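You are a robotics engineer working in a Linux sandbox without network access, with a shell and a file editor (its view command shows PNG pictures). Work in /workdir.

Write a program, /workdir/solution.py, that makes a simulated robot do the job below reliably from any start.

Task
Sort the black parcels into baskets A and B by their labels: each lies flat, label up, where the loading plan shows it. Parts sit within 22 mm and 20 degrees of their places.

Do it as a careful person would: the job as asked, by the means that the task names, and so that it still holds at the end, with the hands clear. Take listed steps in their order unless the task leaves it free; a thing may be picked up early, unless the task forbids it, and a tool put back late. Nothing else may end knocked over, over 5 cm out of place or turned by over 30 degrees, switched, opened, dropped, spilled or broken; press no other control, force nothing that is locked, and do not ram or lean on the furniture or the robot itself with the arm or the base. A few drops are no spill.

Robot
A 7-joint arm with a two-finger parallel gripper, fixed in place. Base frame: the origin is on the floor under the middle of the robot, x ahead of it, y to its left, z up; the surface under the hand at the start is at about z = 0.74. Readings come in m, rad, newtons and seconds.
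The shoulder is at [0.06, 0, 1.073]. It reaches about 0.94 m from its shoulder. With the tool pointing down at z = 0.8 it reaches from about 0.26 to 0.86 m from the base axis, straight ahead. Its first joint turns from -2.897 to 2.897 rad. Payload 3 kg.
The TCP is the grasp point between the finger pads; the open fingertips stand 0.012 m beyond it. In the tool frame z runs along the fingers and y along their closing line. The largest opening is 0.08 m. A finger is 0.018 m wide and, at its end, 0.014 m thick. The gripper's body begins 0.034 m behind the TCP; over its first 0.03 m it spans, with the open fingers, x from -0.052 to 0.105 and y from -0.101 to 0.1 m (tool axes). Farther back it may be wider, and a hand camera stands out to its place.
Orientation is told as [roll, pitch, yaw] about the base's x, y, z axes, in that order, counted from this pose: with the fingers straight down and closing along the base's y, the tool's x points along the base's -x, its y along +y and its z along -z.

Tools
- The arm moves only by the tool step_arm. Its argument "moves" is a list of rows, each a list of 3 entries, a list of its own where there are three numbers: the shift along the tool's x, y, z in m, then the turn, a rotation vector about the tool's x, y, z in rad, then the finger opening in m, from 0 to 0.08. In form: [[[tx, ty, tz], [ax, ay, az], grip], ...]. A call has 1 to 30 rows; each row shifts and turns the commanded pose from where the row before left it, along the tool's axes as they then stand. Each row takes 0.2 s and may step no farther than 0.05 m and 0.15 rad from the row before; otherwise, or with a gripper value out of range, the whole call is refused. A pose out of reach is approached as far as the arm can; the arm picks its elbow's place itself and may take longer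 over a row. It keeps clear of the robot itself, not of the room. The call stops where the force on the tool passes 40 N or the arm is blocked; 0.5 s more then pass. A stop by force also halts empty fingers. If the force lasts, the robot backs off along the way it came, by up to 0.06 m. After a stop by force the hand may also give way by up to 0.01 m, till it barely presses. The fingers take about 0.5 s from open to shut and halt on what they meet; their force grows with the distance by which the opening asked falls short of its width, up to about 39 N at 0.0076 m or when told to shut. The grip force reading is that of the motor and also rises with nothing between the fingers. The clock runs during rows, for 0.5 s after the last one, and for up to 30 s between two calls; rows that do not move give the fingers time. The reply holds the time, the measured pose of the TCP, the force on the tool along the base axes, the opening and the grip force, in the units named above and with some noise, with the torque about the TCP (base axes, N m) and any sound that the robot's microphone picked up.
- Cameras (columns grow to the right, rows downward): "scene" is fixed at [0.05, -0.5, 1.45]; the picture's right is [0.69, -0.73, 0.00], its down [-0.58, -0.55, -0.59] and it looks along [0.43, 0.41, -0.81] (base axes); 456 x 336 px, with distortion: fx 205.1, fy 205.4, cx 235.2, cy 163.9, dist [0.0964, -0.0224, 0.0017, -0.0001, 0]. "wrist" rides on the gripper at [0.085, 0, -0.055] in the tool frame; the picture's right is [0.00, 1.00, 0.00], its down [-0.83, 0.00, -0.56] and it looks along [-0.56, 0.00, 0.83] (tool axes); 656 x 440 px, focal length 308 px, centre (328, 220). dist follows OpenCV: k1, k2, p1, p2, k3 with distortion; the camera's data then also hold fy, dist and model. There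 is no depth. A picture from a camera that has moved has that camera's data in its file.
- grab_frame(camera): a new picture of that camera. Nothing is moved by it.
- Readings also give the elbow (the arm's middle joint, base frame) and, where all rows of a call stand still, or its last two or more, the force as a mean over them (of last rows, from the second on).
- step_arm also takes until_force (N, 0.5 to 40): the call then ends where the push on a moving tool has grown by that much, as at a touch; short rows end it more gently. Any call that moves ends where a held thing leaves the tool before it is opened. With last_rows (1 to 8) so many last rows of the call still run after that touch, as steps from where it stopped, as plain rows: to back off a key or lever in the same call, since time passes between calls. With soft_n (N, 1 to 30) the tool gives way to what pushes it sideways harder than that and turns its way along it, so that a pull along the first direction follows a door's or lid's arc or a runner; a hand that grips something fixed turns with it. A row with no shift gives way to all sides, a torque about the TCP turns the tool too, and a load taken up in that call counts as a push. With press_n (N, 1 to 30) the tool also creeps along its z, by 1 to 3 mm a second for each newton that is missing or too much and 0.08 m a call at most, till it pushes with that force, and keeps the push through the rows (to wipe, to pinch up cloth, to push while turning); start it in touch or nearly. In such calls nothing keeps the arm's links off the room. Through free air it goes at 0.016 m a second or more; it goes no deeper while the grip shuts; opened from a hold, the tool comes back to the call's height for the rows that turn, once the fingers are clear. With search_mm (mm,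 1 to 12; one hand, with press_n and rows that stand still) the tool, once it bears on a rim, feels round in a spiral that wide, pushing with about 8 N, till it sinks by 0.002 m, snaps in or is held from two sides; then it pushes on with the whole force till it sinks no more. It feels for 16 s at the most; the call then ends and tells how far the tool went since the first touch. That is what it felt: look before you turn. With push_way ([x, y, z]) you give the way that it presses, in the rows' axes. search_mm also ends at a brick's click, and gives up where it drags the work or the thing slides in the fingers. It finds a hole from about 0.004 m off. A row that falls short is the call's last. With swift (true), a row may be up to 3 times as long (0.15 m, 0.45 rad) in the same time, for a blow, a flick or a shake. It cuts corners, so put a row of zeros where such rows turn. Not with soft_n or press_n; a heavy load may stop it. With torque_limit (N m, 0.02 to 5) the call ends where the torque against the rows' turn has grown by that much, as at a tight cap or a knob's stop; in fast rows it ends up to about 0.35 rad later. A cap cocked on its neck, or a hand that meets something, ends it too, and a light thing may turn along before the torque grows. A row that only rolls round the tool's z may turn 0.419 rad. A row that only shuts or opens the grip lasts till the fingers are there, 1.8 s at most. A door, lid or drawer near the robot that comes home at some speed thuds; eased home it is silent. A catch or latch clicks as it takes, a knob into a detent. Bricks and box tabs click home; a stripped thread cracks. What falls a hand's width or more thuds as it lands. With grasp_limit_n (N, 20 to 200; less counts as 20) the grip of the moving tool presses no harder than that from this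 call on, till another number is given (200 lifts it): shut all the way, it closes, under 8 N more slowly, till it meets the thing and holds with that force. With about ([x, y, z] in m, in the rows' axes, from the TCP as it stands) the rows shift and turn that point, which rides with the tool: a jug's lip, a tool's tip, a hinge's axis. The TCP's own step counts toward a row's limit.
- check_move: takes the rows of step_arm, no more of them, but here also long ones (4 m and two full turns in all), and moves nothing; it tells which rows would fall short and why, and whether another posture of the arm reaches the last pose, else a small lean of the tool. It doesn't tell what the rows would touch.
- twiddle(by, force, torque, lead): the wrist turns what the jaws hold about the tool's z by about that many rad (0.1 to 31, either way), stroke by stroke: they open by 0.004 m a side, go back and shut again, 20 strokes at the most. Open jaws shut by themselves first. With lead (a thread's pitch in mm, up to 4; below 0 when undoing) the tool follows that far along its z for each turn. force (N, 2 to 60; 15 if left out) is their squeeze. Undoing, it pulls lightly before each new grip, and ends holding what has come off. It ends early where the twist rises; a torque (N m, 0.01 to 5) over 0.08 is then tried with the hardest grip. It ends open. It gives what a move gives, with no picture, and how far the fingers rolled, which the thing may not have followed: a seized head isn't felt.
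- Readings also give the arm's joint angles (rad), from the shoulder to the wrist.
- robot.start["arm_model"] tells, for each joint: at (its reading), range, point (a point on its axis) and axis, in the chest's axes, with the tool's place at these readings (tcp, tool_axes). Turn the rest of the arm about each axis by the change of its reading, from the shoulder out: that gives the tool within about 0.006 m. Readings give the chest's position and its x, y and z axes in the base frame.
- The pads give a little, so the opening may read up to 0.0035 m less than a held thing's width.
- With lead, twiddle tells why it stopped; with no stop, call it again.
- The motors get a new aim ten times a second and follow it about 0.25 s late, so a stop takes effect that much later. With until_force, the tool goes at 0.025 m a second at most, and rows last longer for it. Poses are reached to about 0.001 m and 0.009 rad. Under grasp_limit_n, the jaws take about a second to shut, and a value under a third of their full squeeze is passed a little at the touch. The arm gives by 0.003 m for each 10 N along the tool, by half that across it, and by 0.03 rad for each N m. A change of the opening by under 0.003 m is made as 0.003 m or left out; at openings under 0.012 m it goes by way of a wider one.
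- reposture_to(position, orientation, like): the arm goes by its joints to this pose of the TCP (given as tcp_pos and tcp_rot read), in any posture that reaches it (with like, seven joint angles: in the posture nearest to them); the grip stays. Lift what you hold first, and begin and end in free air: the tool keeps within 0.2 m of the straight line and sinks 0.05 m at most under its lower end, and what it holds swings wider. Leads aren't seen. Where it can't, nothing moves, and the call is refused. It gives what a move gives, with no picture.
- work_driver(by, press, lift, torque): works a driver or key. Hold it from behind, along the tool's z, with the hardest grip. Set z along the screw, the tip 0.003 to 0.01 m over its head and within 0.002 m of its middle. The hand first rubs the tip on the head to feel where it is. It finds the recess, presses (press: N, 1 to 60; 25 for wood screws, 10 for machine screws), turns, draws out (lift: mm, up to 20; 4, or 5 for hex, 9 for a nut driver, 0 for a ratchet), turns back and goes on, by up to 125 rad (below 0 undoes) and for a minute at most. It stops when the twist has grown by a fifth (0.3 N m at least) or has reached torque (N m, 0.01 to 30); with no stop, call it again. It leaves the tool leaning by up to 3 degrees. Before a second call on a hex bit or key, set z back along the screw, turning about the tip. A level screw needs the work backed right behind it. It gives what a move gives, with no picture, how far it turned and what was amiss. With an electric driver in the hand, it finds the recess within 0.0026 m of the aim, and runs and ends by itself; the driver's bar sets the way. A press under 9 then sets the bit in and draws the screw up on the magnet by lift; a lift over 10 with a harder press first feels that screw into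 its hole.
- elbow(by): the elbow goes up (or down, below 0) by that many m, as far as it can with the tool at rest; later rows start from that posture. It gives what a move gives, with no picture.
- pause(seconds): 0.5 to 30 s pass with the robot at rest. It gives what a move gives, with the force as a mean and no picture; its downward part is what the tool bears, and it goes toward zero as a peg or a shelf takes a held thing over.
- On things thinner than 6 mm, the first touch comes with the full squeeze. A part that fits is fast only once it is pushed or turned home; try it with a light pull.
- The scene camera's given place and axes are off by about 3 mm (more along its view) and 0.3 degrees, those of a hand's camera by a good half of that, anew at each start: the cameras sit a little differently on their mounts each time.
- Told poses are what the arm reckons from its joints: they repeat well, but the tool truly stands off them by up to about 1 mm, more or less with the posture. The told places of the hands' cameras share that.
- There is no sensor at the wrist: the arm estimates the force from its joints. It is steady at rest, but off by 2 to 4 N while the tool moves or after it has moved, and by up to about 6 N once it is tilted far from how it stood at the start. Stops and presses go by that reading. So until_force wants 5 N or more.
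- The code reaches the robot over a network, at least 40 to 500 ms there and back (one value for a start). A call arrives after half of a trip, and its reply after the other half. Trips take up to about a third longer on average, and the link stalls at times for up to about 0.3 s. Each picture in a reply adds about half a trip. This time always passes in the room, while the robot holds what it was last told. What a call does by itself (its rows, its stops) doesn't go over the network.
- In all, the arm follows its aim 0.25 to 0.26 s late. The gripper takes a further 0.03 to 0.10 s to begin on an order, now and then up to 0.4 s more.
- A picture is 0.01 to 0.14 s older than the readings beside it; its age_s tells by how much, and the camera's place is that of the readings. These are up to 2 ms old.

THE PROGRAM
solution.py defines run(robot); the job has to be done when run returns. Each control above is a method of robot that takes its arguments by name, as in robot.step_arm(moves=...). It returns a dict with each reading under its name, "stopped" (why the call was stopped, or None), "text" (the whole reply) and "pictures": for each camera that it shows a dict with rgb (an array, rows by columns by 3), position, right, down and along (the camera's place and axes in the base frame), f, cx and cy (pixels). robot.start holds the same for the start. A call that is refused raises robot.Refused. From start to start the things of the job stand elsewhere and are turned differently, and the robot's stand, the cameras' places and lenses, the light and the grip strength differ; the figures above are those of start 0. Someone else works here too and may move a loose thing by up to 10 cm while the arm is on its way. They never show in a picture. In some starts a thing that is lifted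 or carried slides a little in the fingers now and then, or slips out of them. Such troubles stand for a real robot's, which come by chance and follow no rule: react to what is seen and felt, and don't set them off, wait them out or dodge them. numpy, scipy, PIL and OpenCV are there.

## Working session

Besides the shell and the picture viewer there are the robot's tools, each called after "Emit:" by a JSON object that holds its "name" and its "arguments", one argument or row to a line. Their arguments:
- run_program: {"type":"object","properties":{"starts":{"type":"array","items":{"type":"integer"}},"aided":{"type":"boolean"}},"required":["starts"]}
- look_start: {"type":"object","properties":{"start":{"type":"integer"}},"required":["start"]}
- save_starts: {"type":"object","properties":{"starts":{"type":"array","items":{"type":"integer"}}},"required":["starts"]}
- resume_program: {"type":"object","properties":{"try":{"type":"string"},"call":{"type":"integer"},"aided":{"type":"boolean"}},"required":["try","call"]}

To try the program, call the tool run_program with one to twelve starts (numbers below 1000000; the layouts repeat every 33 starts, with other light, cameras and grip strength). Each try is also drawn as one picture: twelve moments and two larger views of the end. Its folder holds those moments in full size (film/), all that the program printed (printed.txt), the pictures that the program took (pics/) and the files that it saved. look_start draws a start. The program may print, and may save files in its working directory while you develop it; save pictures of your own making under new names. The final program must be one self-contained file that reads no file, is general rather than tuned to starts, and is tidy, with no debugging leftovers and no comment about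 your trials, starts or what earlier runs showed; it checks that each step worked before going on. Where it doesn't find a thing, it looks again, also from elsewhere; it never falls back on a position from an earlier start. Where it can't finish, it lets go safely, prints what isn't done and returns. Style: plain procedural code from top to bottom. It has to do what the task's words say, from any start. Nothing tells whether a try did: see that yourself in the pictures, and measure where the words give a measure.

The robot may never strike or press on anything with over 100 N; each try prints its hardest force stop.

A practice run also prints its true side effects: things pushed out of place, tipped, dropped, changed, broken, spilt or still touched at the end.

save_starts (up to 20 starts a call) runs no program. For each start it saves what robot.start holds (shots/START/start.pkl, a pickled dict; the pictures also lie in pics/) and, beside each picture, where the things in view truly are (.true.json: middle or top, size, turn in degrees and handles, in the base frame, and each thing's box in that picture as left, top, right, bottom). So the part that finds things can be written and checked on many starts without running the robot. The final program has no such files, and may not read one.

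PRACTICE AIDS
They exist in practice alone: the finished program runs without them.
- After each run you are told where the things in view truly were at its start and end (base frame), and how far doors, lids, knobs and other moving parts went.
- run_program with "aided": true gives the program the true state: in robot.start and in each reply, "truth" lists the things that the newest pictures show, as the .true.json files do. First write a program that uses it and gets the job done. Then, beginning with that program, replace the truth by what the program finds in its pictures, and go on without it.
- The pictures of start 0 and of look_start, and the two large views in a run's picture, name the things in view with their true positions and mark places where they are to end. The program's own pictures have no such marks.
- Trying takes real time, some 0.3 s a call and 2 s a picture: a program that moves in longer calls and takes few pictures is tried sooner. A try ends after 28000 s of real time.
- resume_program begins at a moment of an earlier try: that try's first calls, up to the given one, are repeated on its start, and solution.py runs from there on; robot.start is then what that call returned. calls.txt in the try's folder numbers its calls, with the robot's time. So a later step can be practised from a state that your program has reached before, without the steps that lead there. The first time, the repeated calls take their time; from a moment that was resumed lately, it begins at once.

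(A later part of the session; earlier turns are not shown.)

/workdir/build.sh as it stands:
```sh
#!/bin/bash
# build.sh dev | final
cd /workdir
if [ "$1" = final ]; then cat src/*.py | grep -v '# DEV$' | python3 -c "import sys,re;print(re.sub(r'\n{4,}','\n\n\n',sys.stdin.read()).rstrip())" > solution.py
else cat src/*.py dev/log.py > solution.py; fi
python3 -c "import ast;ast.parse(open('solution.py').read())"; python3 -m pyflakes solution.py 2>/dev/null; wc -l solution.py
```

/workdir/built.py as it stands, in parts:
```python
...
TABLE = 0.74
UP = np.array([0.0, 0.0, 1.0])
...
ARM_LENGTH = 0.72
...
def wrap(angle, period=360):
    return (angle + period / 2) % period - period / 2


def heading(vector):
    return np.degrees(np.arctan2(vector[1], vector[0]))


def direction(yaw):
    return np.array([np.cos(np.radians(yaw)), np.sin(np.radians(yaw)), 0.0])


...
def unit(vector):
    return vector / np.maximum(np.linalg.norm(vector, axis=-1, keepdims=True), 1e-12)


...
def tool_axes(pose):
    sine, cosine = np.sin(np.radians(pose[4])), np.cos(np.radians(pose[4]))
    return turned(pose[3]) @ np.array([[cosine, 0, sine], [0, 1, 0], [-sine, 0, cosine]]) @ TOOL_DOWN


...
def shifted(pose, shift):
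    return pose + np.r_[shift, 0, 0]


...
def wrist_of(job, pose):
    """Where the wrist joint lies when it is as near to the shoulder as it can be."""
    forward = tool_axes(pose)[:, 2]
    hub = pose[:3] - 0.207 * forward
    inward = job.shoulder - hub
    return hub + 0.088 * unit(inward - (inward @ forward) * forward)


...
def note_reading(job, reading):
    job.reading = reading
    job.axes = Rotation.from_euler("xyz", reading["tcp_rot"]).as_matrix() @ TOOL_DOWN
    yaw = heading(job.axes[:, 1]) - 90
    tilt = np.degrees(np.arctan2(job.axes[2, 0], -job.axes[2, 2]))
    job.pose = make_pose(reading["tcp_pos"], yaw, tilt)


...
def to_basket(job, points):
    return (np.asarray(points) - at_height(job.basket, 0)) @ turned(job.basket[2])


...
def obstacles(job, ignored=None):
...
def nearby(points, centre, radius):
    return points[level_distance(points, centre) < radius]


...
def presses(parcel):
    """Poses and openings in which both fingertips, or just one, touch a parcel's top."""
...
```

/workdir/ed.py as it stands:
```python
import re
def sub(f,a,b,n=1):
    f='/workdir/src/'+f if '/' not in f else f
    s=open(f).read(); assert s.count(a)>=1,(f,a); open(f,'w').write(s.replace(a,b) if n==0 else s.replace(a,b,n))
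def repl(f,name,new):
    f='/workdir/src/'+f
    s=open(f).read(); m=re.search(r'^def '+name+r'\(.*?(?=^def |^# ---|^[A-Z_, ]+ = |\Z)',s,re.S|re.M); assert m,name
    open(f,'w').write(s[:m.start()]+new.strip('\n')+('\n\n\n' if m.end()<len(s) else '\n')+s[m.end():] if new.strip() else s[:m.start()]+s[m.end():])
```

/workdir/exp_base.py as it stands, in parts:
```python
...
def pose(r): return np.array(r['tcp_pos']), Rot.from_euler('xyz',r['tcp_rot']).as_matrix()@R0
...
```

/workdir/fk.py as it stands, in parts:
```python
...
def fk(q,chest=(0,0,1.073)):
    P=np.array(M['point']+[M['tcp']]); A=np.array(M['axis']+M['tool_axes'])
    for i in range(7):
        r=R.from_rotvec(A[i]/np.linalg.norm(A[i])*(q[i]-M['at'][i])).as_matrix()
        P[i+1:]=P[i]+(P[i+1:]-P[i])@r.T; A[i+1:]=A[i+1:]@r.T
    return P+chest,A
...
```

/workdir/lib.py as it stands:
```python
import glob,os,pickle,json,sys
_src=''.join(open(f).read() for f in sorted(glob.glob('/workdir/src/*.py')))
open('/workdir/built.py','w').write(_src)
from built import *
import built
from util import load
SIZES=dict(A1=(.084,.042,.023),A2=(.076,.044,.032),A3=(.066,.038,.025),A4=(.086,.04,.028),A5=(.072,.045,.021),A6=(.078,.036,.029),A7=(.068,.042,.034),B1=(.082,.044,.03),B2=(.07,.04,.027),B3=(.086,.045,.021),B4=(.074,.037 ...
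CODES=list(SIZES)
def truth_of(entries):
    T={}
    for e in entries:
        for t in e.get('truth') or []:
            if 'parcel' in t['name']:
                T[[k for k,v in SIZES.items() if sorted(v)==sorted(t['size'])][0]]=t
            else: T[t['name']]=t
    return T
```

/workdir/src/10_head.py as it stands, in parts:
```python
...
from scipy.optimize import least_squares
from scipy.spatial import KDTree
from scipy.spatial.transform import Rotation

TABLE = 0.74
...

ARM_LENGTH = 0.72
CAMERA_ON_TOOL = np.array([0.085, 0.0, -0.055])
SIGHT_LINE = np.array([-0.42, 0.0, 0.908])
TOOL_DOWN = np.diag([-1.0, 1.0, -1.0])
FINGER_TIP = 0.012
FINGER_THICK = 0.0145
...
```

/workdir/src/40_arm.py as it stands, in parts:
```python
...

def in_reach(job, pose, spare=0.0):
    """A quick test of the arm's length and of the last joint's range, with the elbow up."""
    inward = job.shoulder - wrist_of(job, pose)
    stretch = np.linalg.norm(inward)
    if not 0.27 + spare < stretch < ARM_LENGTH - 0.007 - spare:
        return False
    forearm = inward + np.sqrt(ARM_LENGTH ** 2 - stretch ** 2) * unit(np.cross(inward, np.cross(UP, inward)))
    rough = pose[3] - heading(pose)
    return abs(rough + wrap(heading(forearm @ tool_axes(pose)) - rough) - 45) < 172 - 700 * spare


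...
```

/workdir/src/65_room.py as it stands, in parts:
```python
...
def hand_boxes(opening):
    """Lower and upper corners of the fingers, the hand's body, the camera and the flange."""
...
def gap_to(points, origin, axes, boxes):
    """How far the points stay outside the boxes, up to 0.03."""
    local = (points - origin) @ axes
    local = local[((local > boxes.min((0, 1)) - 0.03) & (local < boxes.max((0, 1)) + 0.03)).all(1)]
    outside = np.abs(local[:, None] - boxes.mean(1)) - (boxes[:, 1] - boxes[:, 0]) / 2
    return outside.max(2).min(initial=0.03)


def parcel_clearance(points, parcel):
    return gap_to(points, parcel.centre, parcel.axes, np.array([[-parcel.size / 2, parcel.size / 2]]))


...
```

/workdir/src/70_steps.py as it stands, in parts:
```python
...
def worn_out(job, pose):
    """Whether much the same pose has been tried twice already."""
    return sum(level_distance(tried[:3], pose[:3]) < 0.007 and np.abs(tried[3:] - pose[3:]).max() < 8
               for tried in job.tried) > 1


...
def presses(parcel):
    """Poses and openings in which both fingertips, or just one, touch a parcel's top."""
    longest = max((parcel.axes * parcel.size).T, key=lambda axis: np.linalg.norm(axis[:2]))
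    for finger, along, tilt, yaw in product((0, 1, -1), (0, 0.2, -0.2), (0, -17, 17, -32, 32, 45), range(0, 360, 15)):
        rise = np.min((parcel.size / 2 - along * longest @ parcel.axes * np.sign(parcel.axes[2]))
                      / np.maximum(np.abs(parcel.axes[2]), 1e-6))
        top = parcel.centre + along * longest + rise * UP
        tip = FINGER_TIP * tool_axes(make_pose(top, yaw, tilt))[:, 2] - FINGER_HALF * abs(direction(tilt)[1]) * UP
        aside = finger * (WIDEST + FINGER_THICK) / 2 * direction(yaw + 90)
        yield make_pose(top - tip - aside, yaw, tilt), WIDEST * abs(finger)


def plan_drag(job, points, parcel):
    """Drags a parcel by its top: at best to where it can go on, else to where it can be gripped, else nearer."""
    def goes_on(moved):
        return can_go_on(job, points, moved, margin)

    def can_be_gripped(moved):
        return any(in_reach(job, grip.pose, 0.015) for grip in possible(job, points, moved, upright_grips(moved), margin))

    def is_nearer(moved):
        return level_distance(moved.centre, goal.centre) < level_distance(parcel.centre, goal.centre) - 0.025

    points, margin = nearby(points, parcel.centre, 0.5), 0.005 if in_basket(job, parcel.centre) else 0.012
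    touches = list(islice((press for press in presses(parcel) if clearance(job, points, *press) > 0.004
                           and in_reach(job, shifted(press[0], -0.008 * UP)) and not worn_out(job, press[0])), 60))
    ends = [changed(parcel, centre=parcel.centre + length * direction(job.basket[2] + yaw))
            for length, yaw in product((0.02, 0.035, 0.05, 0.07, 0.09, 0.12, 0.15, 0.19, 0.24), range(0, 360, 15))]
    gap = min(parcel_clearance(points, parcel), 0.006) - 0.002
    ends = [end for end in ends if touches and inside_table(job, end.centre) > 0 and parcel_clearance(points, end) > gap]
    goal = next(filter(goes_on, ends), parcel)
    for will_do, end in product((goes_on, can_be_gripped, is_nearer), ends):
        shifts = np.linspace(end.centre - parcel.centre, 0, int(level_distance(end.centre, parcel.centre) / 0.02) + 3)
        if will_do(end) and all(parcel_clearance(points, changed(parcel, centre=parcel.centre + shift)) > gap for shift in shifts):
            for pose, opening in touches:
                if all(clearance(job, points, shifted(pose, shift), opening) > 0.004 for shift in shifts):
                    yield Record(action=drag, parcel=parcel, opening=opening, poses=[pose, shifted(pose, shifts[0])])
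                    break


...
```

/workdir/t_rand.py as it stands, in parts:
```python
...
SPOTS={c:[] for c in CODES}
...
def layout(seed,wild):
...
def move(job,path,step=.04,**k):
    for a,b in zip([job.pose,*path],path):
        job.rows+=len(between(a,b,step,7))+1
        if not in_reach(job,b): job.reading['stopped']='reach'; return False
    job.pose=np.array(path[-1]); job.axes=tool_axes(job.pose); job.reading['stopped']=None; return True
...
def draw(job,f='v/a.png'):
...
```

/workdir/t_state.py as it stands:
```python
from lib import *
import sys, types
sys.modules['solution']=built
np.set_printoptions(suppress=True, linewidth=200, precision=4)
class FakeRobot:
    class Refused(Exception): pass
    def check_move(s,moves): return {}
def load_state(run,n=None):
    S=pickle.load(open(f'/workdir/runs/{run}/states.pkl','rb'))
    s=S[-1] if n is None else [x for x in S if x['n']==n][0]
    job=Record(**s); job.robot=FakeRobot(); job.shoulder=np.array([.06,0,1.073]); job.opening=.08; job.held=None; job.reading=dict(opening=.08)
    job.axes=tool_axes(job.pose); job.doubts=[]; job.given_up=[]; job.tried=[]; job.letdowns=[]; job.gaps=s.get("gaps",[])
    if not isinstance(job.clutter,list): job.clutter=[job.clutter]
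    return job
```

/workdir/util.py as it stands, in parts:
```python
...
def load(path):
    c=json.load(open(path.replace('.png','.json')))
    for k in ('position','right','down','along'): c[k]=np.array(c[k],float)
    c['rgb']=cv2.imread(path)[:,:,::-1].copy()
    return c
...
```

```bash
cd /workdir && ls runs/017_start1 && grep -h "LEANT\|blocked" runs/017_*/printed.txt; cat > t_arm.py <<'E'
from t_state import *
from fk import fk
def predicted_roll(job,pose):
    inward = job.shoulder - wrist_of(job, pose); stretch = np.linalg.norm(inward)
    forearm = inward + np.sqrt(max(ARM_LENGTH ** 2 - stretch ** 2,0)) * unit(np.cross(inward, np.cross(UP, inward)))
    return -heading(forearm @ tool_axes(pose)), np.degrees(np.arccos(-unit(forearm)@tool_axes(pose)[:,2]))
def spheres(P,A):
    w,f,a=P[4],A[4],A[5]
    return np.array([w,w+.085*a,w+.085*a-.08*f,w+.06*a-.17*f,w-.25*f,P[6]-.107*A[6]]),np.array([.055,.048,.04,.045,.055,.055])
if __name__=='__main__':
  rows=[]
  for run in sys.argv[1:]:
    J=pickle.load(open(f'runs/{run}/joints.pkl','rb')); job=load_state(run); job.parcels=[]; T=KDTree(obstacles(job)); last=None
    for n,t,p,r,q,o in J:
        if last==q: continue
        last=q; note_reading(job,dict(tcp_pos=p,tcp_rot=r)); P,A=fk(q); C,R=spheres(P,A); d=T.query(C)[0]-R; tb=(C[:,2]-R-TABLE).min()
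        roll,bend=predicted_roll(job,job.pose)
        ax=unit(P[4]-P[0]); e=P[3]-P[0]; e-=(e@ax)*ax; up=unit(UP-(UP@ax)*ax); sw=np.degrees(np.arctan2(e@np.cross(up,ax),e@up))
        h=tool_axes(job.pose)[:,2]
        rows.append((run[4:],n,(to_basket(job,job.pose[:3])*1e3).round().astype(int).tolist(),round(job.pose[4]),round(wrap(heading(h)-heading(job.pose))),round(d.min()*1e3),int(d.argmin()),round(tb*1e3),round(wrap(np.degrees(q[6])-roll)),round(bend),round(np.degrees(q[5])),round(sw)))
  print('run n pos tilt rel | gap part table | rollerr bend q6 swivel')
  for r in sorted(rows,key=lambda r:min(r[5],r[7]))[:25]: print(*r)
  X=np.array([r[3:] for r in rows])
  for lo,hi in((0,15),(15,25),(25,40),(40,60),(60,180)):
      s=(X[:,6]>=lo)&(X[:,6]<hi)
      if s.any(): print('bend',lo,hi,s.sum(),'rollerr',np.percentile(X[s,5],[0,2,50,98,100]),'swivel',np.percentile(X[s,8],[0,2,50,98,100]))
  print('tilted low poses'); 
  for r in rows:
      if abs(r[3])>=40 and r[2][2]<800 : print(*r)
E
OMP_NUM_THREADS=1 python3 t_arm.py 017_start1 017_start3 017_start8 017_start9 | awk '!s[$1 $3 $4 $6]++' | head -110
```

```text
calls.txt
film
film.png
joints.pkl
pics
printed.txt
solution.py
states.pkl
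   #469 stopped: stopped in row 9: the arm was blocked (forearm on something outside); the commanded pose is now the measured one [0.6599, 0.1115, 0.8084] [1.8, -1.7, 2.4]
   #469 LEANT the forearm leant on something, up to 41 N
Trying again: a move ended early (stopped in row 9: the arm was blocked (forearm on something outside); the commanded pose is now the measured one).
   #490 stopped: stopped in row 4: the arm was blocked (forearm on something outside); the commanded pose is now the measured one [0.667, 0.1091, 0.7888] [-0.3, -2.5, 2.1]
   #490 LEANT the forearm leant on something, up to 47 N
run n pos tilt rel | gap part table | rollerr bend q6 swivel
start1 490 [406, 42, 789] 45 -31 0 0 63 -126 31 -19 32
start1 491 [405, 43, 789] 45 -31 0 0 63 -126 31 -19 32
start1 514 [414, 49, 790] 60 -119 0 1 78 -22 106 92 63
start1 515 [414, 50, 791] 60 -120 0 1 78 -22 106 92 63
start1 489 [397, 38, 792] 45 -32 3 0 67 -128 32 -19 32
start1 469 [399, 39, 808] 43 -31 10 1 93 -91 29 -17 40
start3 271 [-418, 10, 759] 45 -2 11 1 99 -55 31 28 -31
start1 510 [425, 50, 758] -30 -29 13 0 101 -145 16 33 70
start9 393 [-289, 307, 756] 0 -70 39 5 167 -6 62 52 10
start3 270 [-400, -15, 791] 45 -2 49 1 135 -53 34 28 -28
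start9 392 [-290, 308, 801] 0 -70 50 5 212 -5 65 55 10
start1 509 [405, 40, 798] -30 -30 51 0 140 -143 16 34 68
start9 388 [-291, 305, 816] 0 109 54 5 228 -6 65 56 10
start9 390 [-291, 306, 816] 0 109 54 5 228 -6 66 56 10
start1 594 [-379, 7, 760] 45 -54 58 1 111 -8 42 27 18
start1 471 [377, 30, 859] 43 -32 63 1 143 -88 29 -14 37
start1 493 [382, 33, 858] 45 -33 69 0 134 -122 30 -15 32
start8 263 [-386, -8, 758] -30 108 69 0 142 25 61 48 -37
bend 0 15 75 rollerr [-40.   -39.52 -11.    56.    59.  ] swivel [-65.  -60.2   1.   12.6  15. ]
bend 15 25 217 rollerr [-145.    -39.08   -1.     50.68   53.  ] swivel [-65.   -54.8    0.    20.36  70.  ]
bend 25 40 449 rollerr [-128.    -56.32    4.     45.04  153.  ] swivel [-66.  -52.2  -3.   32.   46. ]
bend 40 60 355 rollerr [-36. -24.   4.  41.  89.] swivel [-63. -61.  -4.  30.  46.]
bend 60 180 299 rollerr [-34.   -25.04   4.    45.    49.  ] swivel [-69. -58.  -6.  61.  68.]
tilted low poses
start1 529 [418, 37, 787] -45 62 166 0 138 3 43 60 23
start1 532 [383, 68, 794] 45 119 225 0 145 -15 86 97 38
start1 533 [384, 69, 760] 45 118 207 0 112 -14 84 95 38
start1 593 [-388, -23, 790] 45 -56 97 1 143 -8 43 30 15
start1 598 [-374, 31, 799] -45 127 95 5 151 8 92 79 -24
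start1 613 [-378, 19, 798] 60 -54 79 1 106 -4 55 50 5
start3 275 [-400, -44, 797] -45 145 131 0 147 22 95 85 -44
start3 290 [-398, -58, 796] 60 -34 76 1 105 -18 53 60 -17
start3 496 [402, -12, 791] 45 -170 174 1 142 13 109 103 -28
start3 497 [385, -39, 760] 45 -170 143 1 111 14 100 96 -29
start3 501 [376, -56, 788] -45 41 70 1 78 153 39 -22 -28
start3 517 [377, -41, 787] -45 -144 128 5 139 24 92 110 -58
start3 521 [383, -64, 794] 45 74 149 0 146 39 48 21 -41
start3 522 [384, -64, 759] 45 73 127 0 111 41 47 18 -43
start8 239 [-466, -96, 790] 45 -51 154 1 141 -5 40 42 -3
start8 240 [-461, -66, 759] 45 -49 119 1 111 -4 39 39 -3
start8 244 [-399, -20, 796] -45 136 118 0 146 14 99 87 -38
start8 259 [-399, -32, 798] 60 -45 92 1 107 -7 51 55 -7
start8 436 [387, 19, 790] 45 83 178 0 142 -3 60 58 3
start8 437 [363, 40, 760] 45 81 140 0 111 -2 57 55 2
start8 442 [-374, 3, 789] -45 135 91 5 141 10 98 85 -30
start8 457 [-373, -11, 790] 60 -46 75 1 99 -6 52 50 0
start8 458 [-374, -11, 790] 60 -46 74 1 98 -6 52 50 0
start9 229 [-465, -42, 791] 45 -65 151 1 143 0 48 71 -32
start9 230 [-458, -12, 760] 45 -63 118 5 112 -1 46 68 -32
start9 231 [-457, -11, 760] 45 -62 116 1 111 -2 45 68 -32
start9 234 [-473, -120, 799] -45 109 109 0 150 49 69 60 -69
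start9 249 [-476, -131, 797] 60 -72 216 1 105 0 65 87 -29
start9 273 [424, 81, 792] 60 -128 76 1 101 11 108 111 -28
start9 288 [428, 68, 790] -45 54 111 1 103 89 41 15 -61
start9 291 [370, 90, 794] 45 -131 105 1 145 14 89 94 -29
start9 292 [371, 91, 760] 45 -131 73 1 111 13 88 93 -29
```

```bash
cd /workdir && python3 - <<'E'
from ed import *
repl('40_arm.py','wrist_of','''
def forearm_of(job, pose):
    """How far the wrist has to be from the shoulder, and the way from it to the raised elbow in the tool's axes."""
    axes = tool_axes(pose)
    inward = job.shoulder - pose[:3] - axes @ WRIST_HUB
    inward -= WRIST_OFFSET * unit(inward - (inward @ axes[:, 2]) * axes[:, 2])
    stretch = np.linalg.norm(inward)
    rise = np.sqrt(max(ARM_LENGTH ** 2 - stretch ** 2, 0)) * unit(UP * stretch ** 2 - inward[2] * inward)
    return stretch, unit(inward + rise) @ axes
''')
repl('40_arm.py','in_reach','''
def in_reach(job, pose, spare=0.0):
    """A quick test of the arm's length and of the last joint's range."""
    stretch, forearm = forearm_of(job, pose)
    rough = pose[3] - heading(pose)
    roll = rough + wrap(heading(forearm) - rough)
    return 0.27 + spare < stretch < ARM_LENGTH - 0.007 - spare and abs(roll - 45) < 172 - 700 * spare
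''')
repl('65_room.py','clearance','''
def wrist_balls(forearm):
    """Middles of balls that hold the wrist, in the tool's axes. Unless well bent, it may swing all round the tool."""
    doubt = 180 if forearm[2] < -0.7 else 72
    rolls = np.radians(heading(forearm) + 22 + doubt * np.linspace(-1, 1, 13))
    return WRIST_HUB + 0.105 * np.column_stack([np.cos(rolls), np.sin(rolls), 0 * rolls])


def clearance(job, points, pose, opening):
    """How far the hand and the wrist stay from the obstacles and the table, or -1 beyond the arm's length."""
    stretch, forearm = forearm_of(job, pose)
    if stretch > ARM_LENGTH - 0.007:
        return -1.0
    axes, boxes = tool_axes(pose), hand_boxes(opening)
    balls = pose[:3] + wrist_balls(forearm) @ axes.T
    high = points[points[:, 2] > balls[:, 2].min() - WRIST_RADIUS - 0.03]
    wrist = cdist(high, balls).min(initial=balls[:, 2].min() - TABLE) - WRIST_RADIUS
    lowest = pose[2] + (boxes * axes[2]).min(1).sum(1).min()
    return min(gap_to(points, pose[:3], axes, boxes), wrist, 4 * (lowest - TABLE))
''')
sub('10_head.py','from scipy.spatial import KDTree\n','from scipy.spatial import KDTree\nfrom scipy.spatial.distance import cdist\n')
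sub('10_head.py','ARM_LENGTH = 0.72\n','ARM_LENGTH = 0.72\nWRIST_HUB = np.array([0.0, 0.0, -0.207])\nWRIST_OFFSET = 0.088\nWRIST_RADIUS = 0.067\n')
E
grep -n wrist_of src/*.py *.py | grep -v "^solution\|^built"; ./build.sh dev; python3 - <<'E'
import re
s=open('/workdir/t_arm.py').read()
s=re.sub(r'def predicted_roll.*?(?=def spheres)','def predicted_roll(job,pose):\n    f=forearm_of(job,pose)[1]; return -heading(f), np.degrees(np.arccos(-f[2]))\n',s,flags=re.S)
s=s.replace("round(sw)))","round(sw),round(1e3*clearance(job,OB,job.pose,o))))").replace("T=KDTree(obstacles(job))","OB=obstacles(job); T=KDTree(OB)").replace("swivel')\n  for r in sorted(rows,key=lambda r:min(r[5],r[7]))[:25]","swivel model')\n  for r in sorted(rows,key=lambda r:min(r[5],r[7]))[:14]").replace("((0,15),(15,25),(25,40),(40,60),(60,180))","((0,45.6),(45.6,55),(55,180))")
s=s.replace("  print('tilted low poses'); \n  for r in rows:\n      if abs(r[3])>=40 and r[2][2]<800 : print(*r)","  print('barred now')\n  for r in [r for r in rows if r[-1]<2 and (r[3] or abs(r[2][0])>240)][:40]: print(*r)")
open('/workdir/t_arm.py','w').write(s)
E
OMP_NUM_THREADS=1 python3 t_arm.py 017_start1 017_start3 017_start8 017_start9 | awk '!s[$1 $3 $4 $6]++'; OMP_NUM_THREADS=1 timeout 540 python3 t_rand.py n 0 30
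```

```text
fk.py:15:    pose=make_pose(np.array([0.7731, 0.1815, 0.7963]),-166-45,45); print(to_basket(job,wrist_of(job,pose)))
t_arm.py:4:    inward = job.shoulder - wrist_of(job, pose); stretch = np.linalg.norm(inward)
t_reach.py:8:    st=np.linalg.norm(wrist_of(job,pose)-job.shoulder)
1828 solution.py
run n pos tilt rel | gap part table | rollerr bend q6 swivel model
start1 490 [406, 42, 789] 45 -31 0 0 63 -126 31 -19 32 -27
start1 491 [405, 43, 789] 45 -31 0 0 63 -126 31 -19 32 -27
start1 514 [414, 49, 790] 60 -119 0 1 78 -22 106 92 63 -10
start1 515 [414, 50, 791] 60 -120 0 1 78 -22 106 92 63 -9
start1 489 [397, 38, 792] 45 -32 3 0 67 -128 32 -19 32 -20
start1 469 [399, 39, 808] 43 -31 10 1 93 -91 29 -17 40 -2
start3 271 [-418, 10, 759] 45 -2 11 1 99 -55 31 28 -31 -50
start1 510 [425, 50, 758] -30 -29 13 0 101 -145 16 33 70 -9
start9 393 [-289, 307, 756] 0 -70 39 5 167 -6 62 52 10 -5
start3 270 [-400, -15, 791] 45 -2 49 1 135 -53 34 28 -28 -19
bend 0 45.6 877 rollerr [-145.    -39.48    4.     54.    153.  ] swivel [-66.   -58.48  -3.    30.    70.  ]
bend 45.6 55 167 rollerr [-24.   -22.68   1.    40.36  50.  ] swivel [-63.   -59.    -2.    30.68  39.  ]
bend 55 180 351 rollerr [-34. -25.   2.  45.  49.] swivel [-69. -58.  -5.  58.  68.]
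barred now
start9 292 [371, 91, 760] 45 -131 73 1 111 13 88 93 -29 -4
0 start10 [] {'stow': 13, 'carry': 4, 'turn': 4, 'drag': 2} 24
1 start2 [] {'stow': 13, 'turn': 4, 'carry': 4, 'drag': 2} 26
2 start3 [] {'stow': 13, 'turn': 4, 'carry': 3, 'drag': 2} 24
3 start6 [] {'stow': 13, 'turn': 4, 'carry': 4, 'drag': 2} 25
4 start0 [] {'stow': 13, 'turn': 4, 'carry': 3, 'drag': 1} 21
5 start1 [] {'stow': 13, 'carry': 5, 'turn': 4, 'drag': 3} 29
6 start4 [] {'stow': 13, 'turn': 4, 'carry': 2, 'drag': 3} 24
7 start5 [] {'stow': 13, 'carry': 3, 'turn': 4, 'drag': 1} 20
8 start7 [] {'stow': 13, 'turn': 4, 'carry': 4, 'drag': 2} 23
9 start10 [] {'stow': 13, 'turn': 4, 'carry': 6, 'drag': 3} 27
10 start2 [] {'stow': 13, 'turn': 4, 'carry': 3, 'drag': 2} 26
11 start3 [] {'stow': 13, 'carry': 4, 'turn': 4, 'drag': 1} 21
12 start6 [('A6', [-328.0, 302.0], 58, 0.92, [0.0, 0.0, 1.0])] {'stow': 12, 'turn': 4, 'carry': 4, 'drag': 1} 21
13 start0 [] {'stow': 13, 'turn': 4, 'carry': 7} 23
14 start1 [] {'stow': 13, 'turn': 4, 'carry': 6} 21
15 start4 [] {'stow': 13, 'turn': 4, 'carry': 4} 20
16 start5 [] {'stow': 13, 'carry': 5, 'turn': 4} 22
17 start7 [] {'stow': 12, 'turn': 4, 'carry': 4, 'drag': 2, 'mishap': 1} 23
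18 start10 [] {'stow': 13, 'carry': 4, 'turn': 4, 'drag': 2} 29
19 start2 [] {'stow': 12, 'turn': 4, 'carry': 3, 'drag': 1, 'mishap': 1} 20
20 start3 [] {'stow': 13, 'turn': 4, 'carry': 3, 'drag': 2} 22
21 start6 [] {'stow': 13, 'turn': 4, 'carry': 4, 'drag': 2} 31
22 start0 [] {'stow': 13, 'turn': 4, 'carry': 2, 'drag': 1} 20
23 start1 [] {'stow': 13, 'carry': 6, 'turn': 4, 'drag': 2} 29
24 start4 [] {'stow': 13, 'turn': 4, 'carry': 6, 'drag': 3} 34
25 start5 [] {'stow': 13, 'turn': 4, 'carry': 4} 20
26 start7 [] {'stow': 13, 'turn': 4, 'carry': 3, 'drag': 3} 25
27 start10 [] {'stow': 13, 'carry': 6, 'turn': 4, 'drag': 3} 29
28 start2 [] {'stow': 13, 'carry': 5, 'turn': 4, 'drag': 1} 23
29 start3 [] {'stow': 13, 'carry': 7, 'turn': 4, 'drag': 1} 26
failed 1 of 30
```

```bash
cd /workdir && export OMP_NUM_THREADS=1; (python3 t_rand.py n 17 | grep -B2 -A2 Trying; python3 t_rand.py n 19 | grep -B2 -A2 Trying) > /tmp/o1 & python3 t_rand.py n 12 | tail -8; wait; cat /tmp/o1
```

```text
stow B4 [-375.  -50.  753.] 83 r 0.67 | [(-375, -50, 756, 83, 0), (170, 27, 759, 0, 0)]
carry A3 [450.  50. 753.] 111 r 0.64 | [(450, 50, 756, 111, 0), (375, -25, 756, 141, 0)]
stow A3 [375. -25. 753.] 141 r 0.54 | [(375, -25, 756, -39, 0), (-170, 27, 759, -180, 0)]
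carry B3 [293. 145. 750.] 161 r 0.67 | [(302, 142, 759, 161, -18), (384, 97, 759, 161, -18)]
stow B3 [375. 100. 750.] 161 r 0.65 | [(375, 100, 756, -19, 0), (75, 28, 759, -180, 0)]
drag A4 [-451.  188.  754.] 82 r 0.89 | [(-450, 165, 783, 120, -32), (-390, 61, 783, 120, -32)]
stow A4 [-391.   84.  754.] 82 r 0.78 | [(-391, 84, 756, 82, 0), (-75, 27, 759, 0, 0)]
 [('A6', [-328.0, 302.0], 58, 0.92, [0.0, 0.0, 1.0])] {'stow': 12, 'turn': 4, 'carry': 4, 'drag': 1} 21
stow A5 [471. -16. 750.] 94 r 0.73 | [(471, -16, 756, -86, 0), (-169, -29, 759, -180, 0)]
drag A6 [-305.  131.  754.] -120 r 0.67 | [(-305, 131, 781, -15, 0), (-340, 191, 781, -15, 0)]
Trying again: a move ended early (reach).
 [] {'stow': 12, 'turn': 4, 'carry': 3, 'drag': 1, 'mishap': 1} 20Traceback (most recent call last):
  File "/workdir/t_rand.py", line 2, in <module>
    from t_state import *
  File "/workdir/t_state.py", line 4, in <module>
    np.set_printoptions(suppress=True, linewidth=200, precision=4)
    ^^
NameError: name 'np' is not defined
```

```bash
cd /workdir && export OMP_NUM_THREADS=1; cat > t_roll.py <<'E'
from t_state import *
import glob
X=[]
for f in glob.glob('runs/*/joints.pkl'):
    run=f.split('/')[1]; J=pickle.load(open(f,'rb')); job=load_state(run); last=None
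    for n,t,p,r,q,o in J:
        if last==q: continue
        last=q; note_reading(job,dict(tcp_pos=p,tcp_rot=r)); st,fa=forearm_of(job,job.pose); axes=tool_axes(job.pose)
        inward = job.shoulder - job.pose[:3] - axes @ WRIST_HUB; inward -= WRIST_OFFSET * unit(inward - (inward @ axes[:, 2]) * axes[:, 2])
        ang=np.degrees(np.arccos(-unit(inward)@axes[:,2])); cone=np.degrees(np.arccos(min(st/ARM_LENGTH,1)))
        X.append((ang-cone,wrap(-np.degrees(q[6])-heading(fa)),wrap(-np.degrees(q[6])-heading(inward@axes)),st,np.degrees(np.arccos(-fa[2])),job.pose[2]))
X=np.array(X); im=np.full((800,1500,3),255,np.uint8)
for k,col in enumerate((1,2)):
  for x in X:
    c=(0,0,255) if x[3]>.62 else (0,150,0) if x[3]>.5 else (255,0,0)
    cv2.circle(im,(int(750*k+150+x[0]*6),int(400-2*x[col])),3 if x[5]<.85 else 1,c,-1)
  for a in range(-20,100,10): cv2.line(im,(750*k+150+a*6,0),(750*k+150+a*6,800),(220,220,220)); cv2.putText(im,str(a),(750*k+150+a*6,790),0,.4,(0,0,0))
for a in range(-180,181,30): cv2.line(im,(0,400-2*a),(1500,400-2*a),(220,220,220)); cv2.putText(im,str(a),(0,400-2*a),0,.4,(0,0,0))
cv2.imwrite('v/a.png',im)
E
python3 t_roll.py
```

```text
(no output)
```

View /workdir/v/a.png

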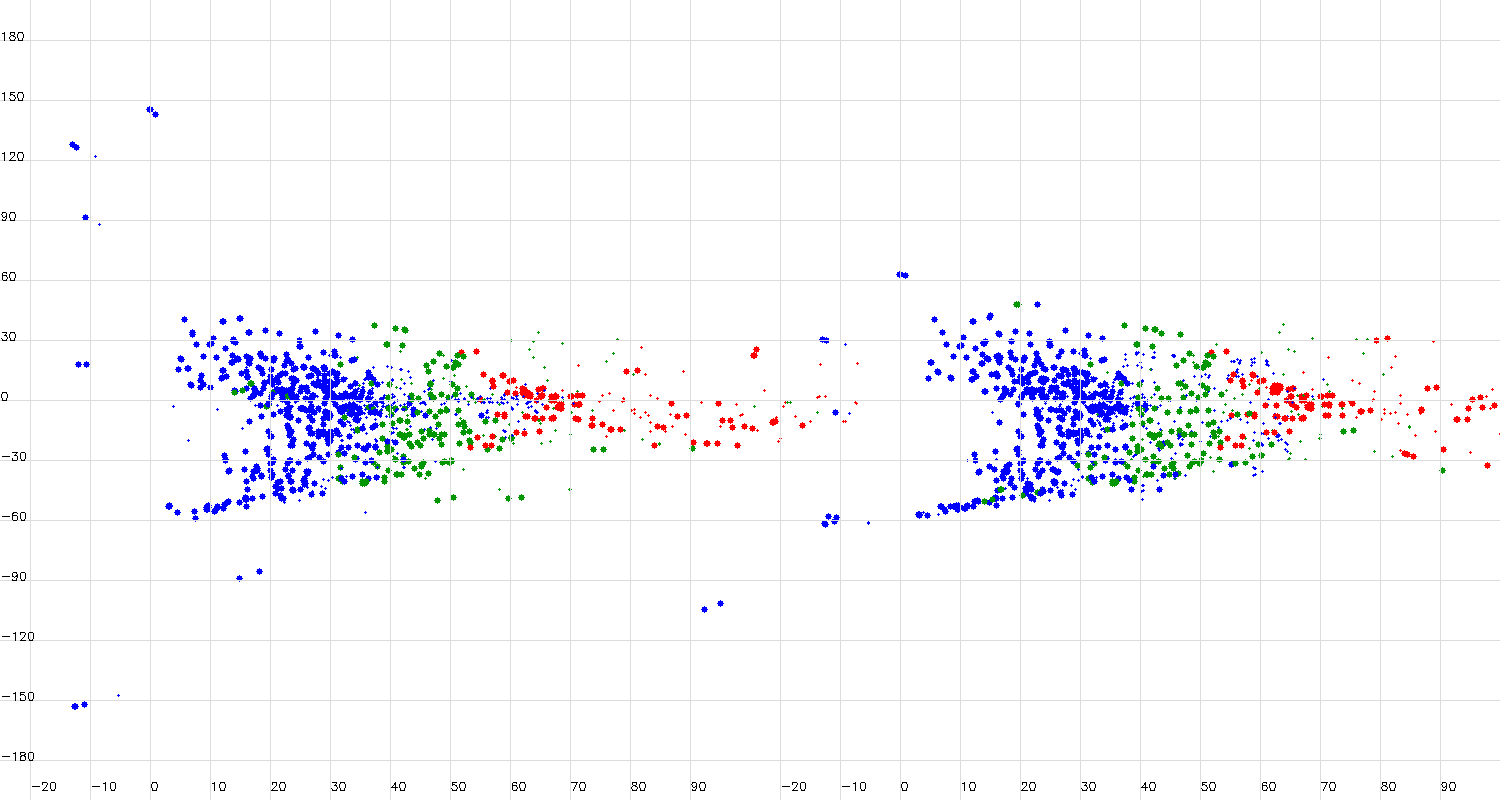

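```bash
cd /workdir && export OMP_NUM_THREADS=1; python3 - <<'E'
from ed import *
repl('40_arm.py','forearm_of','''
def wrist_to_shoulder(job, pose):
    """The way to the shoulder in the tool's axes, from the wrist joint when that is as near to it as it can be."""
    inward = (job.shoulder - pose[:3]) @ tool_axes(pose) - WRIST_HUB
    return inward - WRIST_OFFSET * direction(heading(inward))
''')
repl('40_arm.py','in_reach','''
def in_reach(job, pose, spare=0.0):
    """A quick test of the arm's length and of the last joint's range."""
    inward, rough = wrist_to_shoulder(job, pose), pose[3] - heading(pose)
    roll = rough + wrap(heading(inward) - rough)
    return 0.27 + spare < np.linalg.norm(inward) < ARM_LENGTH - spare and abs(roll - 45) < 172 - 700 * spare
''')
repl('65_room.py','wrist_balls','''
def wrist_balls(inward):
    """Balls that hold the wrist, in the tool's axes. The more the tool is in line with the arm, the more it may swing."""
    stretch = np.linalg.norm(inward)
    bend = np.degrees(np.arccos(-inward[2] / stretch) - np.arccos(stretch / ARM_LENGTH))
    rolls = np.radians(heading(inward) + 22 + np.interp(bend, [-20, 5, 60], [180, 84, 57]) * np.linspace(-1, 1, 13))
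    return WRIST_HUB + 0.105 * np.column_stack([np.cos(rolls), np.sin(rolls), 0 * rolls])
''')
sub('65_room.py','''    stretch, forearm = forearm_of(job, pose)
    if stretch > ARM_LENGTH - 0.007:
''','''    inward = wrist_to_shoulder(job, pose)
    if np.linalg.norm(inward) > ARM_LENGTH:
''')
sub('65_room.py','wrist_balls(forearm) @','wrist_balls(inward) @')
sub('10_head.py','ARM_LENGTH = 0.72\n','ARM_LENGTH = 0.713\n')
import re
s=open('/workdir/t_arm.py').read()
s=re.sub(r'def predicted_roll.*?(?=def spheres)','def predicted_roll(job,pose):\n    f=wrist_to_shoulder(job,pose); st=np.linalg.norm(f); return -heading(f), np.degrees(np.arccos(-f[2]/st)-np.arccos(min(st/ARM_LENGTH,1)))\n',s,flags=re.S)
s=s.replace("((0,45.6),(45.6,55),(55,180))","((-90,-20),(-20,-5),(-5,5),(5,20),(20,40),(40,60),(60,180))")
open('/workdir/t_arm.py','w').write(s)
E
./build.sh dev; python3 t_arm.py 017_start1 017_start3 017_start8 017_start9 | awk '!s[$1 $3 $4 $6]++'; timeout 540 python3 t_rand.py n 0 40
```

```text
1824 solution.py
run n pos tilt rel | gap part table | rollerr bend q6 swivel model
start1 490 [406, 42, 789] 45 -31 0 0 63 -30 -12 -19 32 -27
start1 491 [405, 43, 789] 45 -31 0 0 63 -30 -12 -19 32 -27
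start1 514 [414, 49, 790] 60 -119 0 1 78 -8 102 92 63 -10
start1 515 [414, 50, 791] 60 -120 0 1 78 -8 102 92 63 -9
start1 489 [397, 38, 792] 45 -32 3 0 67 -30 -12 -19 32 -20
start1 469 [399, 39, 808] 43 -31 10 1 93 6 -10 -17 40 -2
start3 271 [-418, 10, 759] 45 -2 11 1 99 102 -29 28 -31 -49
start1 510 [425, 50, 758] -30 -29 13 0 101 -63 1 33 70 -10
start9 393 [-289, 307, 756] 0 -70 39 5 167 -6 64 52 10 4
start3 270 [-400, -15, 791] 45 -2 49 1 135 105 -32 28 -28 -22
bend -90 -20 2 rollerr [102.   102.06 103.5  104.94 105.  ] swivel [-31.   -30.94 -29.5  -28.06 -28.  ]
bend -20 -5 14 rollerr [-30.  -30.    6.5  62.   62. ] swivel [-29.   -28.74  32.    40.    40.  ]
bend -5 5 10 rollerr [-63.   -63.    57.    61.82  62.  ] swivel [-65.   -65.   -36.    69.82  70.  ]
bend 5 20 157 rollerr [-42.   -39.88  -3.    55.    58.  ] swivel [-65.   -60.28   1.    17.64  21.  ]
bend 20 40 602 rollerr [-48.   -28.98   4.    46.    51.  ] swivel [-66.   -48.98  -3.    17.98  46.  ]
bend 40 60 338 rollerr [-36.   -28.     7.    40.26  50.  ] swivel [-63.   -59.78  -4.    30.26  46.  ]
bend 60 180 272 rollerr [-38.   -30.     4.    33.58  37.  ] swivel [-69. -58.  -6.  61.  68.]
barred now
start8 457 [-373, -11, 790] 60 -46 75 1 99 53 9 50 0 -4
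start8 458 [-374, -11, 790] 60 -46 74 1 98 53 9 50 0 -4
start9 292 [371, 91, 760] 45 -131 73 1 111 27 86 93 -29 -3
0 start10 [] {'stow': 13, 'carry': 4, 'turn': 4, 'drag': 2} 24
1 start2 [] {'stow': 13, 'turn': 4, 'carry': 4, 'drag': 2} 26
2 start3 [] {'stow': 13, 'turn': 4, 'carry': 3, 'drag': 2} 25
3 start6 [] {'stow': 13, 'turn': 4, 'carry': 5, 'drag': 2} 27
4 start0 [] {'stow': 13, 'turn': 4, 'carry': 3, 'drag': 1} 20
5 start1 [] {'stow': 12, 'carry': 6, 'turn': 4, 'drag': 3, 'mishap': 1} 28
6 start4 [] {'stow': 13, 'turn': 4, 'carry': 3, 'drag': 3} 25
7 start5 [] {'stow': 13, 'carry': 3, 'turn': 4, 'drag': 1} 20
8 start7 [] {'stow': 13, 'turn': 4, 'carry': 5, 'drag': 2} 24
9 start10 [] {'stow': 13, 'turn': 4, 'carry': 6, 'drag': 3} 26
10 start2 [] {'stow': 12, 'turn': 4, 'carry': 3, 'drag': 2, 'mishap': 1} 23
11 start3 [] {'stow': 13, 'turn': 4, 'carry': 3, 'drag': 1} 19
12 start6 [('A6', [-328.0, 302.0], 58, 0.92, [0.0, 0.0, 1.0])] {'stow': 12, 'turn': 4, 'carry': 4, 'drag': 1} 21
13 start0 [] {'stow': 13, 'turn': 4, 'carry': 7} 24
14 start1 [] {'stow': 13, 'turn': 4, 'carry': 6} 22
15 start4 [] {'stow': 13, 'turn': 4, 'carry': 5} 20
16 start5 [] {'stow': 13, 'carry': 5, 'turn': 4} 21
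17 start7 [] {'stow': 13, 'turn': 4, 'carry': 4, 'drag': 2} 23
18 start10 [] {'stow': 13, 'carry': 5, 'turn': 4, 'drag': 2} 30
19 start2 [] {'stow': 12, 'turn': 4, 'carry': 2, 'drag': 1, 'mishap': 1} 18
20 start3 [] {'stow': 13, 'turn': 4, 'carry': 2, 'drag': 2} 21
21 start6 [] {'stow': 13, 'turn': 4, 'carry': 4, 'drag': 2} 31
22 start0 [] {'stow': 13, 'turn': 4, 'carry': 2, 'drag': 1} 20
23 start1 [] {'stow': 13, 'carry': 6, 'turn': 4, 'drag': 2} 30
24 start4 [] {'stow': 13, 'turn': 4, 'carry': 6, 'drag': 3} 34
25 start5 [] {'stow': 13, 'turn': 4, 'carry': 4} 19
26 start7 [] {'stow': 13, 'turn': 4, 'carry': 4, 'drag': 5, 'mishap': 2} 29
27 start10 [] {'stow': 13, 'carry': 6, 'turn': 4, 'drag': 3} 28
28 start2 [] {'stow': 13, 'turn': 4, 'carry': 4, 'drag': 1} 21
29 start3 [] {'stow': 13, 'carry': 7, 'turn': 4, 'drag': 1} 25
30 start6 [] {'stow': 13, 'carry': 7, 'turn': 4, 'drag': 1} 29
31 start0 [] {'stow': 13, 'turn': 4, 'carry': 7, 'drag': 1} 24
32 start1 [] {'stow': 13, 'carry': 4, 'turn': 4, 'drag': 1} 22
33 start4 [] {'stow': 13, 'turn': 4, 'carry': 5, 'drag': 2} 25
34 start5 [] {'stow': 13, 'turn': 4, 'carry': 5, 'drag': 2} 26
35 start7 [] {'stow': 13, 'turn': 4, 'carry': 5, 'drag': 1} 22
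37 start2 [] {'stow': 13, 'turn': 4, 'carry': 5, 'drag': 1} 23
36 start10 [] {'stow': 13, 'carry': 4, 'turn': 4, 'drag': 3} 26
38 start3 [] {'stow': 13, 'turn': 4, 'carry': 4} 19
39 start6 [] {'stow': 13, 'turn': 4, 'carry': 6, 'drag': 1} 23
failed 1 of 40
```

```bash
cd /workdir && export OMP_NUM_THREADS=1; for s in 5 10 26; do python3 t_rand.py n $s | grep -B1 -A1 Trying; done; cat > t_12.py <<'E'
from t_rand import *
job=layout(12,False); job.parcels=[p for p in job.parcels if p.true=='A6']; p=job.parcels[0]; draw(job)
print(to_basket(job,job.board), to_basket(job,job.shoulder))
pts=obstacles(job,p); rows=[]
for pose,o in presses(p):
    i=wrist_to_shoulder(job,pose); ax=tool_axes(pose)
    if np.linalg.norm(i)<ARM_LENGTH:
        balls=pose[:3]+wrist_balls(i)@ax.T
        rows.append((round(min(gap_to(pts,pose[:3],ax,hand_boxes(o)),cdist(pts,balls).min()-WRIST_RADIUS)*1e3),round(gap_to(pts,pose[:3],ax,hand_boxes(o))*1e3),round((cdist(pts,balls).min()-WRIST_RADIUS)*1e3),in_reach(job,pose),round(np.linalg.norm(i),3),round(wrap(pose[3]-job.basket[2])),pose[4],o))
for r in sorted(rows,reverse=True)[:12]: print(r)
print([ (s[:2]*1e3).round().tolist() for s in SPOTS['A6']])
E
python3 t_12.py
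```

```text
carry B5 [-296.   96.  756.] 162 r 0.67 | [(-296, 96, 759, -18, -18), (-375, 100, 759, 42, -18)]
Trying again: a move ended early (reach).
carry B2 [-315. -124.  754.] 66 r 0.5 | [(-324, -120, 756, -24, 0), (-381, 108, 756, -54, 0)]
drag A6 [-253.  247.  754.] 99 r 0.77 | [(-257, 248, 783, -15, -17), (-324, 266, 783, -15, -17)]
Trying again: a move ended early (reach).
drag B6 [ 308. -116.  752.] -90 r 0.55 | [(308, -116, 776, 150, 0), (358, -116, 776, 150, 0)]
drag A6 [-299.  278.  754.] -81 r 0.89 | [(-308, 231, 783, -15, 17), (-370, -1, 783, -15, 17)]
Trying again: a move ended early (reach).
drag A6 [-299.  278.  754.] -81 r 0.89 | [(-308, 231, 783, -15, 17), (-370, -1, 783, -15, 17)]
Trying again: a move ended early (reach).
drag A6 [-299.  278.  754.] -81 r 0.89 | [(-337, 249, 784, -60, 32), (-399, 17, 784, -60, 32)]
[[-0.1292  0.2009  0.74  ]
 [-0.1556  0.3558  1.012 ]
 [ 0.2794  0.2705  0.74  ]
 [ 0.253   0.4254  1.012 ]] [ 0.164  -0.4568  1.073 ]
(12, 30, 12, np.True_, np.float64(0.712), -90, np.float64(32.0), 0.08)
(12, 25, 12, np.True_, np.float64(0.712), 90, np.float64(-32.0), 0.08)
(8, 30, 8, np.True_, np.float64(0.712), -30, np.float64(32.0), 0.08)
(6, 6, 8, np.True_, np.float64(0.712), 150, np.float64(-32.0), 0.08)
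(-9, 1, -9, np.True_, np.float64(0.705), -105, np.float64(45.0), 0.08)
(-13, 9, -13, np.True_, np.float64(0.711), -105, np.float64(45.0), 0.08)
(-34, 12, -34, np.False_, np.float64(0.706), -15, np.float64(45.0), 0.08)
(-34, 6, -34, np.True_, np.float64(0.697), -90, np.float64(45.0), 0.08)
(-35, 12, -35, np.True_, np.float64(0.703), -90, np.float64(45.0), 0.08)
(-36, 30, -36, np.True_, np.float64(0.71), -45, np.float64(45.0), 0.08)
(-36, 21, -36, np.True_, np.float64(0.709), -90, np.float64(45.0), 0.08)
(-36, 10, -36, np.True_, np.float64(0.709), -60, np.float64(45.0), 0.08)
[[-261.0, 230.0], [-314.0, 232.0], [-369.0, 191.0], [-265.0, 204.0], [-307.0, 150.0], [-317.0, 185.0], [-385.0, 175.0], [-232.0, 260.0], [-314.0, 288.0]]
```

View /workdir/v/a.png

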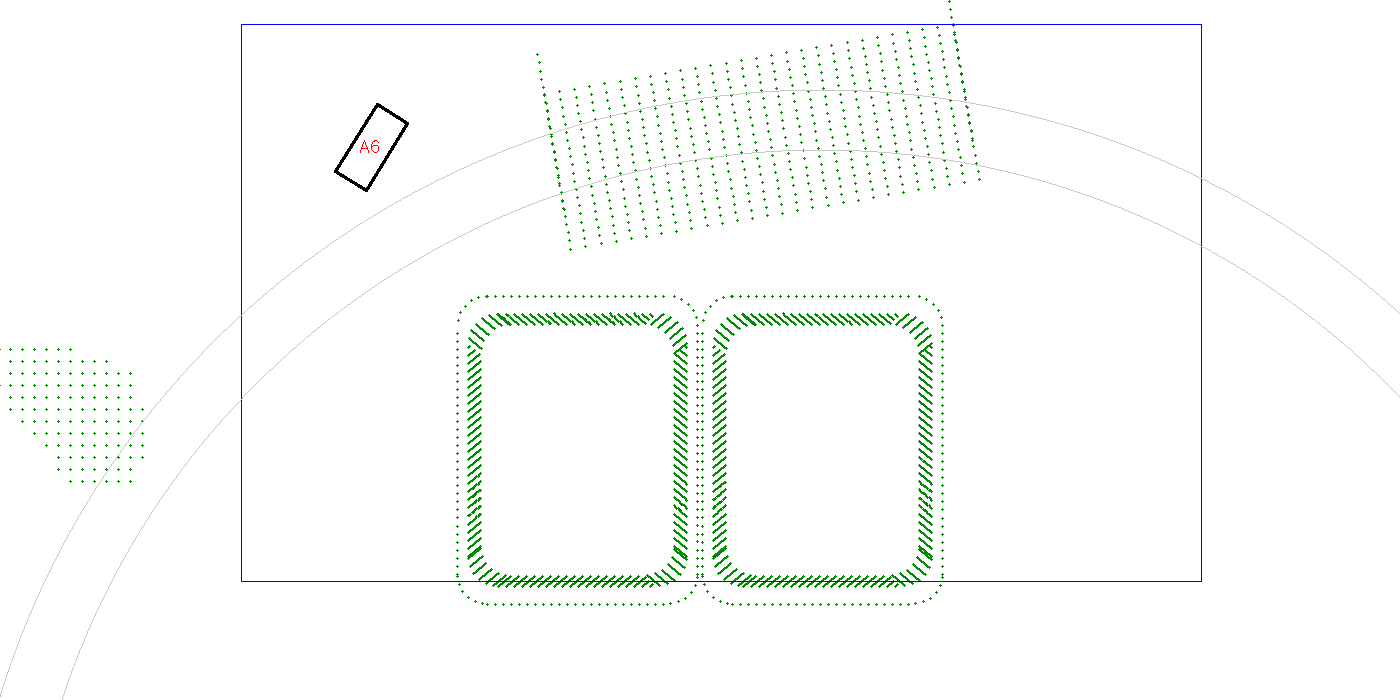

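```bash
cd /workdir && export OMP_NUM_THREADS=1; python3 - <<'E'
from ed import *
sub('70_steps.py','''    for finger, along, tilt, yaw in product((0, 1, -1), (0, 0.2, -0.2), (0, -17, 17, -32, 32, 45), range(0, 360, 15)):
''','''    tilts = (0, -17, 17, -32, 32, 39, 46)
    for along, finger, tilt, yaw in product((0, 0.2, -0.2, 0.32, -0.32), (0, 1, -1), tilts, range(0, 360, 15)):
''')
sub('70_steps.py','''                if all(clearance(job, points, shifted(pose, shift), opening) > 0.004 for shift in shifts):
''','''                if all(can_press(shifted(pose, shift), opening) for shift in shifts):
''')
sub('70_steps.py','''    touches = list(islice((press for press in presses(parcel) if clearance(job, points, *press) > 0.004
                           and in_reach(job, shifted(press[0], -0.008 * UP)) and not worn_out(job, press[0])), 60))
''','''    touches = list(islice((press for press in presses(parcel) if can_press(*press) and not worn_out(job, press[0])), 60))
''')
sub('70_steps.py','''    points, margin = nearby(points, parcel.centre, 0.5), 0.005''','''    def can_press(pose, opening):
        return (all(in_reach(job, shifted(pose, lift * UP)) for lift in (-0.008, 0.04))
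                and clearance(job, points, pose, opening) > 0.004)

    points, margin = nearby(points, parcel.centre, 0.5), 0.005''')
E
./build.sh dev; for s in 12 26 10 19; do python3 t_rand.py n $s | tail -3; done
```

```text
1828 solution.py
drag A4 [-451.  188.  754.] 82 r 0.89 | [(-469, 144, 783, -30, 32), (-409, 40, 783, -30, 32)]
stow A4 [-391.   84.  754.] 82 r 0.78 | [(-391, 84, 756, 82, 0), (-75, 27, 759, 0, 0)]
 [] {'stow': 13, 'turn': 4, 'carry': 4, 'drag': 2} 22
drag A4 [-456.  166.  754.] 22 r 0.86 | [(-456, 160, 783, 90, -32), (-432, 73, 783, 90, -32)]
stow A4 [-432.   79.  754.] 22 r 0.77 | [(-432, 79, 756, 22, 0), (-75, 27, 759, 0, 0)]
 [] {'stow': 13, 'turn': 4, 'carry': 4, 'drag': 3} 25
drag B6 [ 308. -116.  752.] -90 r 0.55 | [(308, -116, 776, 150, 0), (358, -116, 776, 150, 0)]
stow B6 [ 358. -116.  752.] -90 r 0.58 | [(358, -116, 756, -90, 0), (170, -26, 759, 0, 0)]
 [] {'stow': 13, 'turn': 4, 'carry': 3, 'drag': 2} 24
drag A6 [-305.  131.  754.] -120 r 0.67 | [(-305, 131, 781, 0, 0), (-340, 191, 781, 0, 0)]
stow A6 [-340.  191.  754.] -120 r 0.74 | [(-340, 191, 756, -120, 0), (-75, -26, 759, 0, 0)]
 [] {'stow': 13, 'turn': 4, 'carry': 2, 'drag': 1} 19
```

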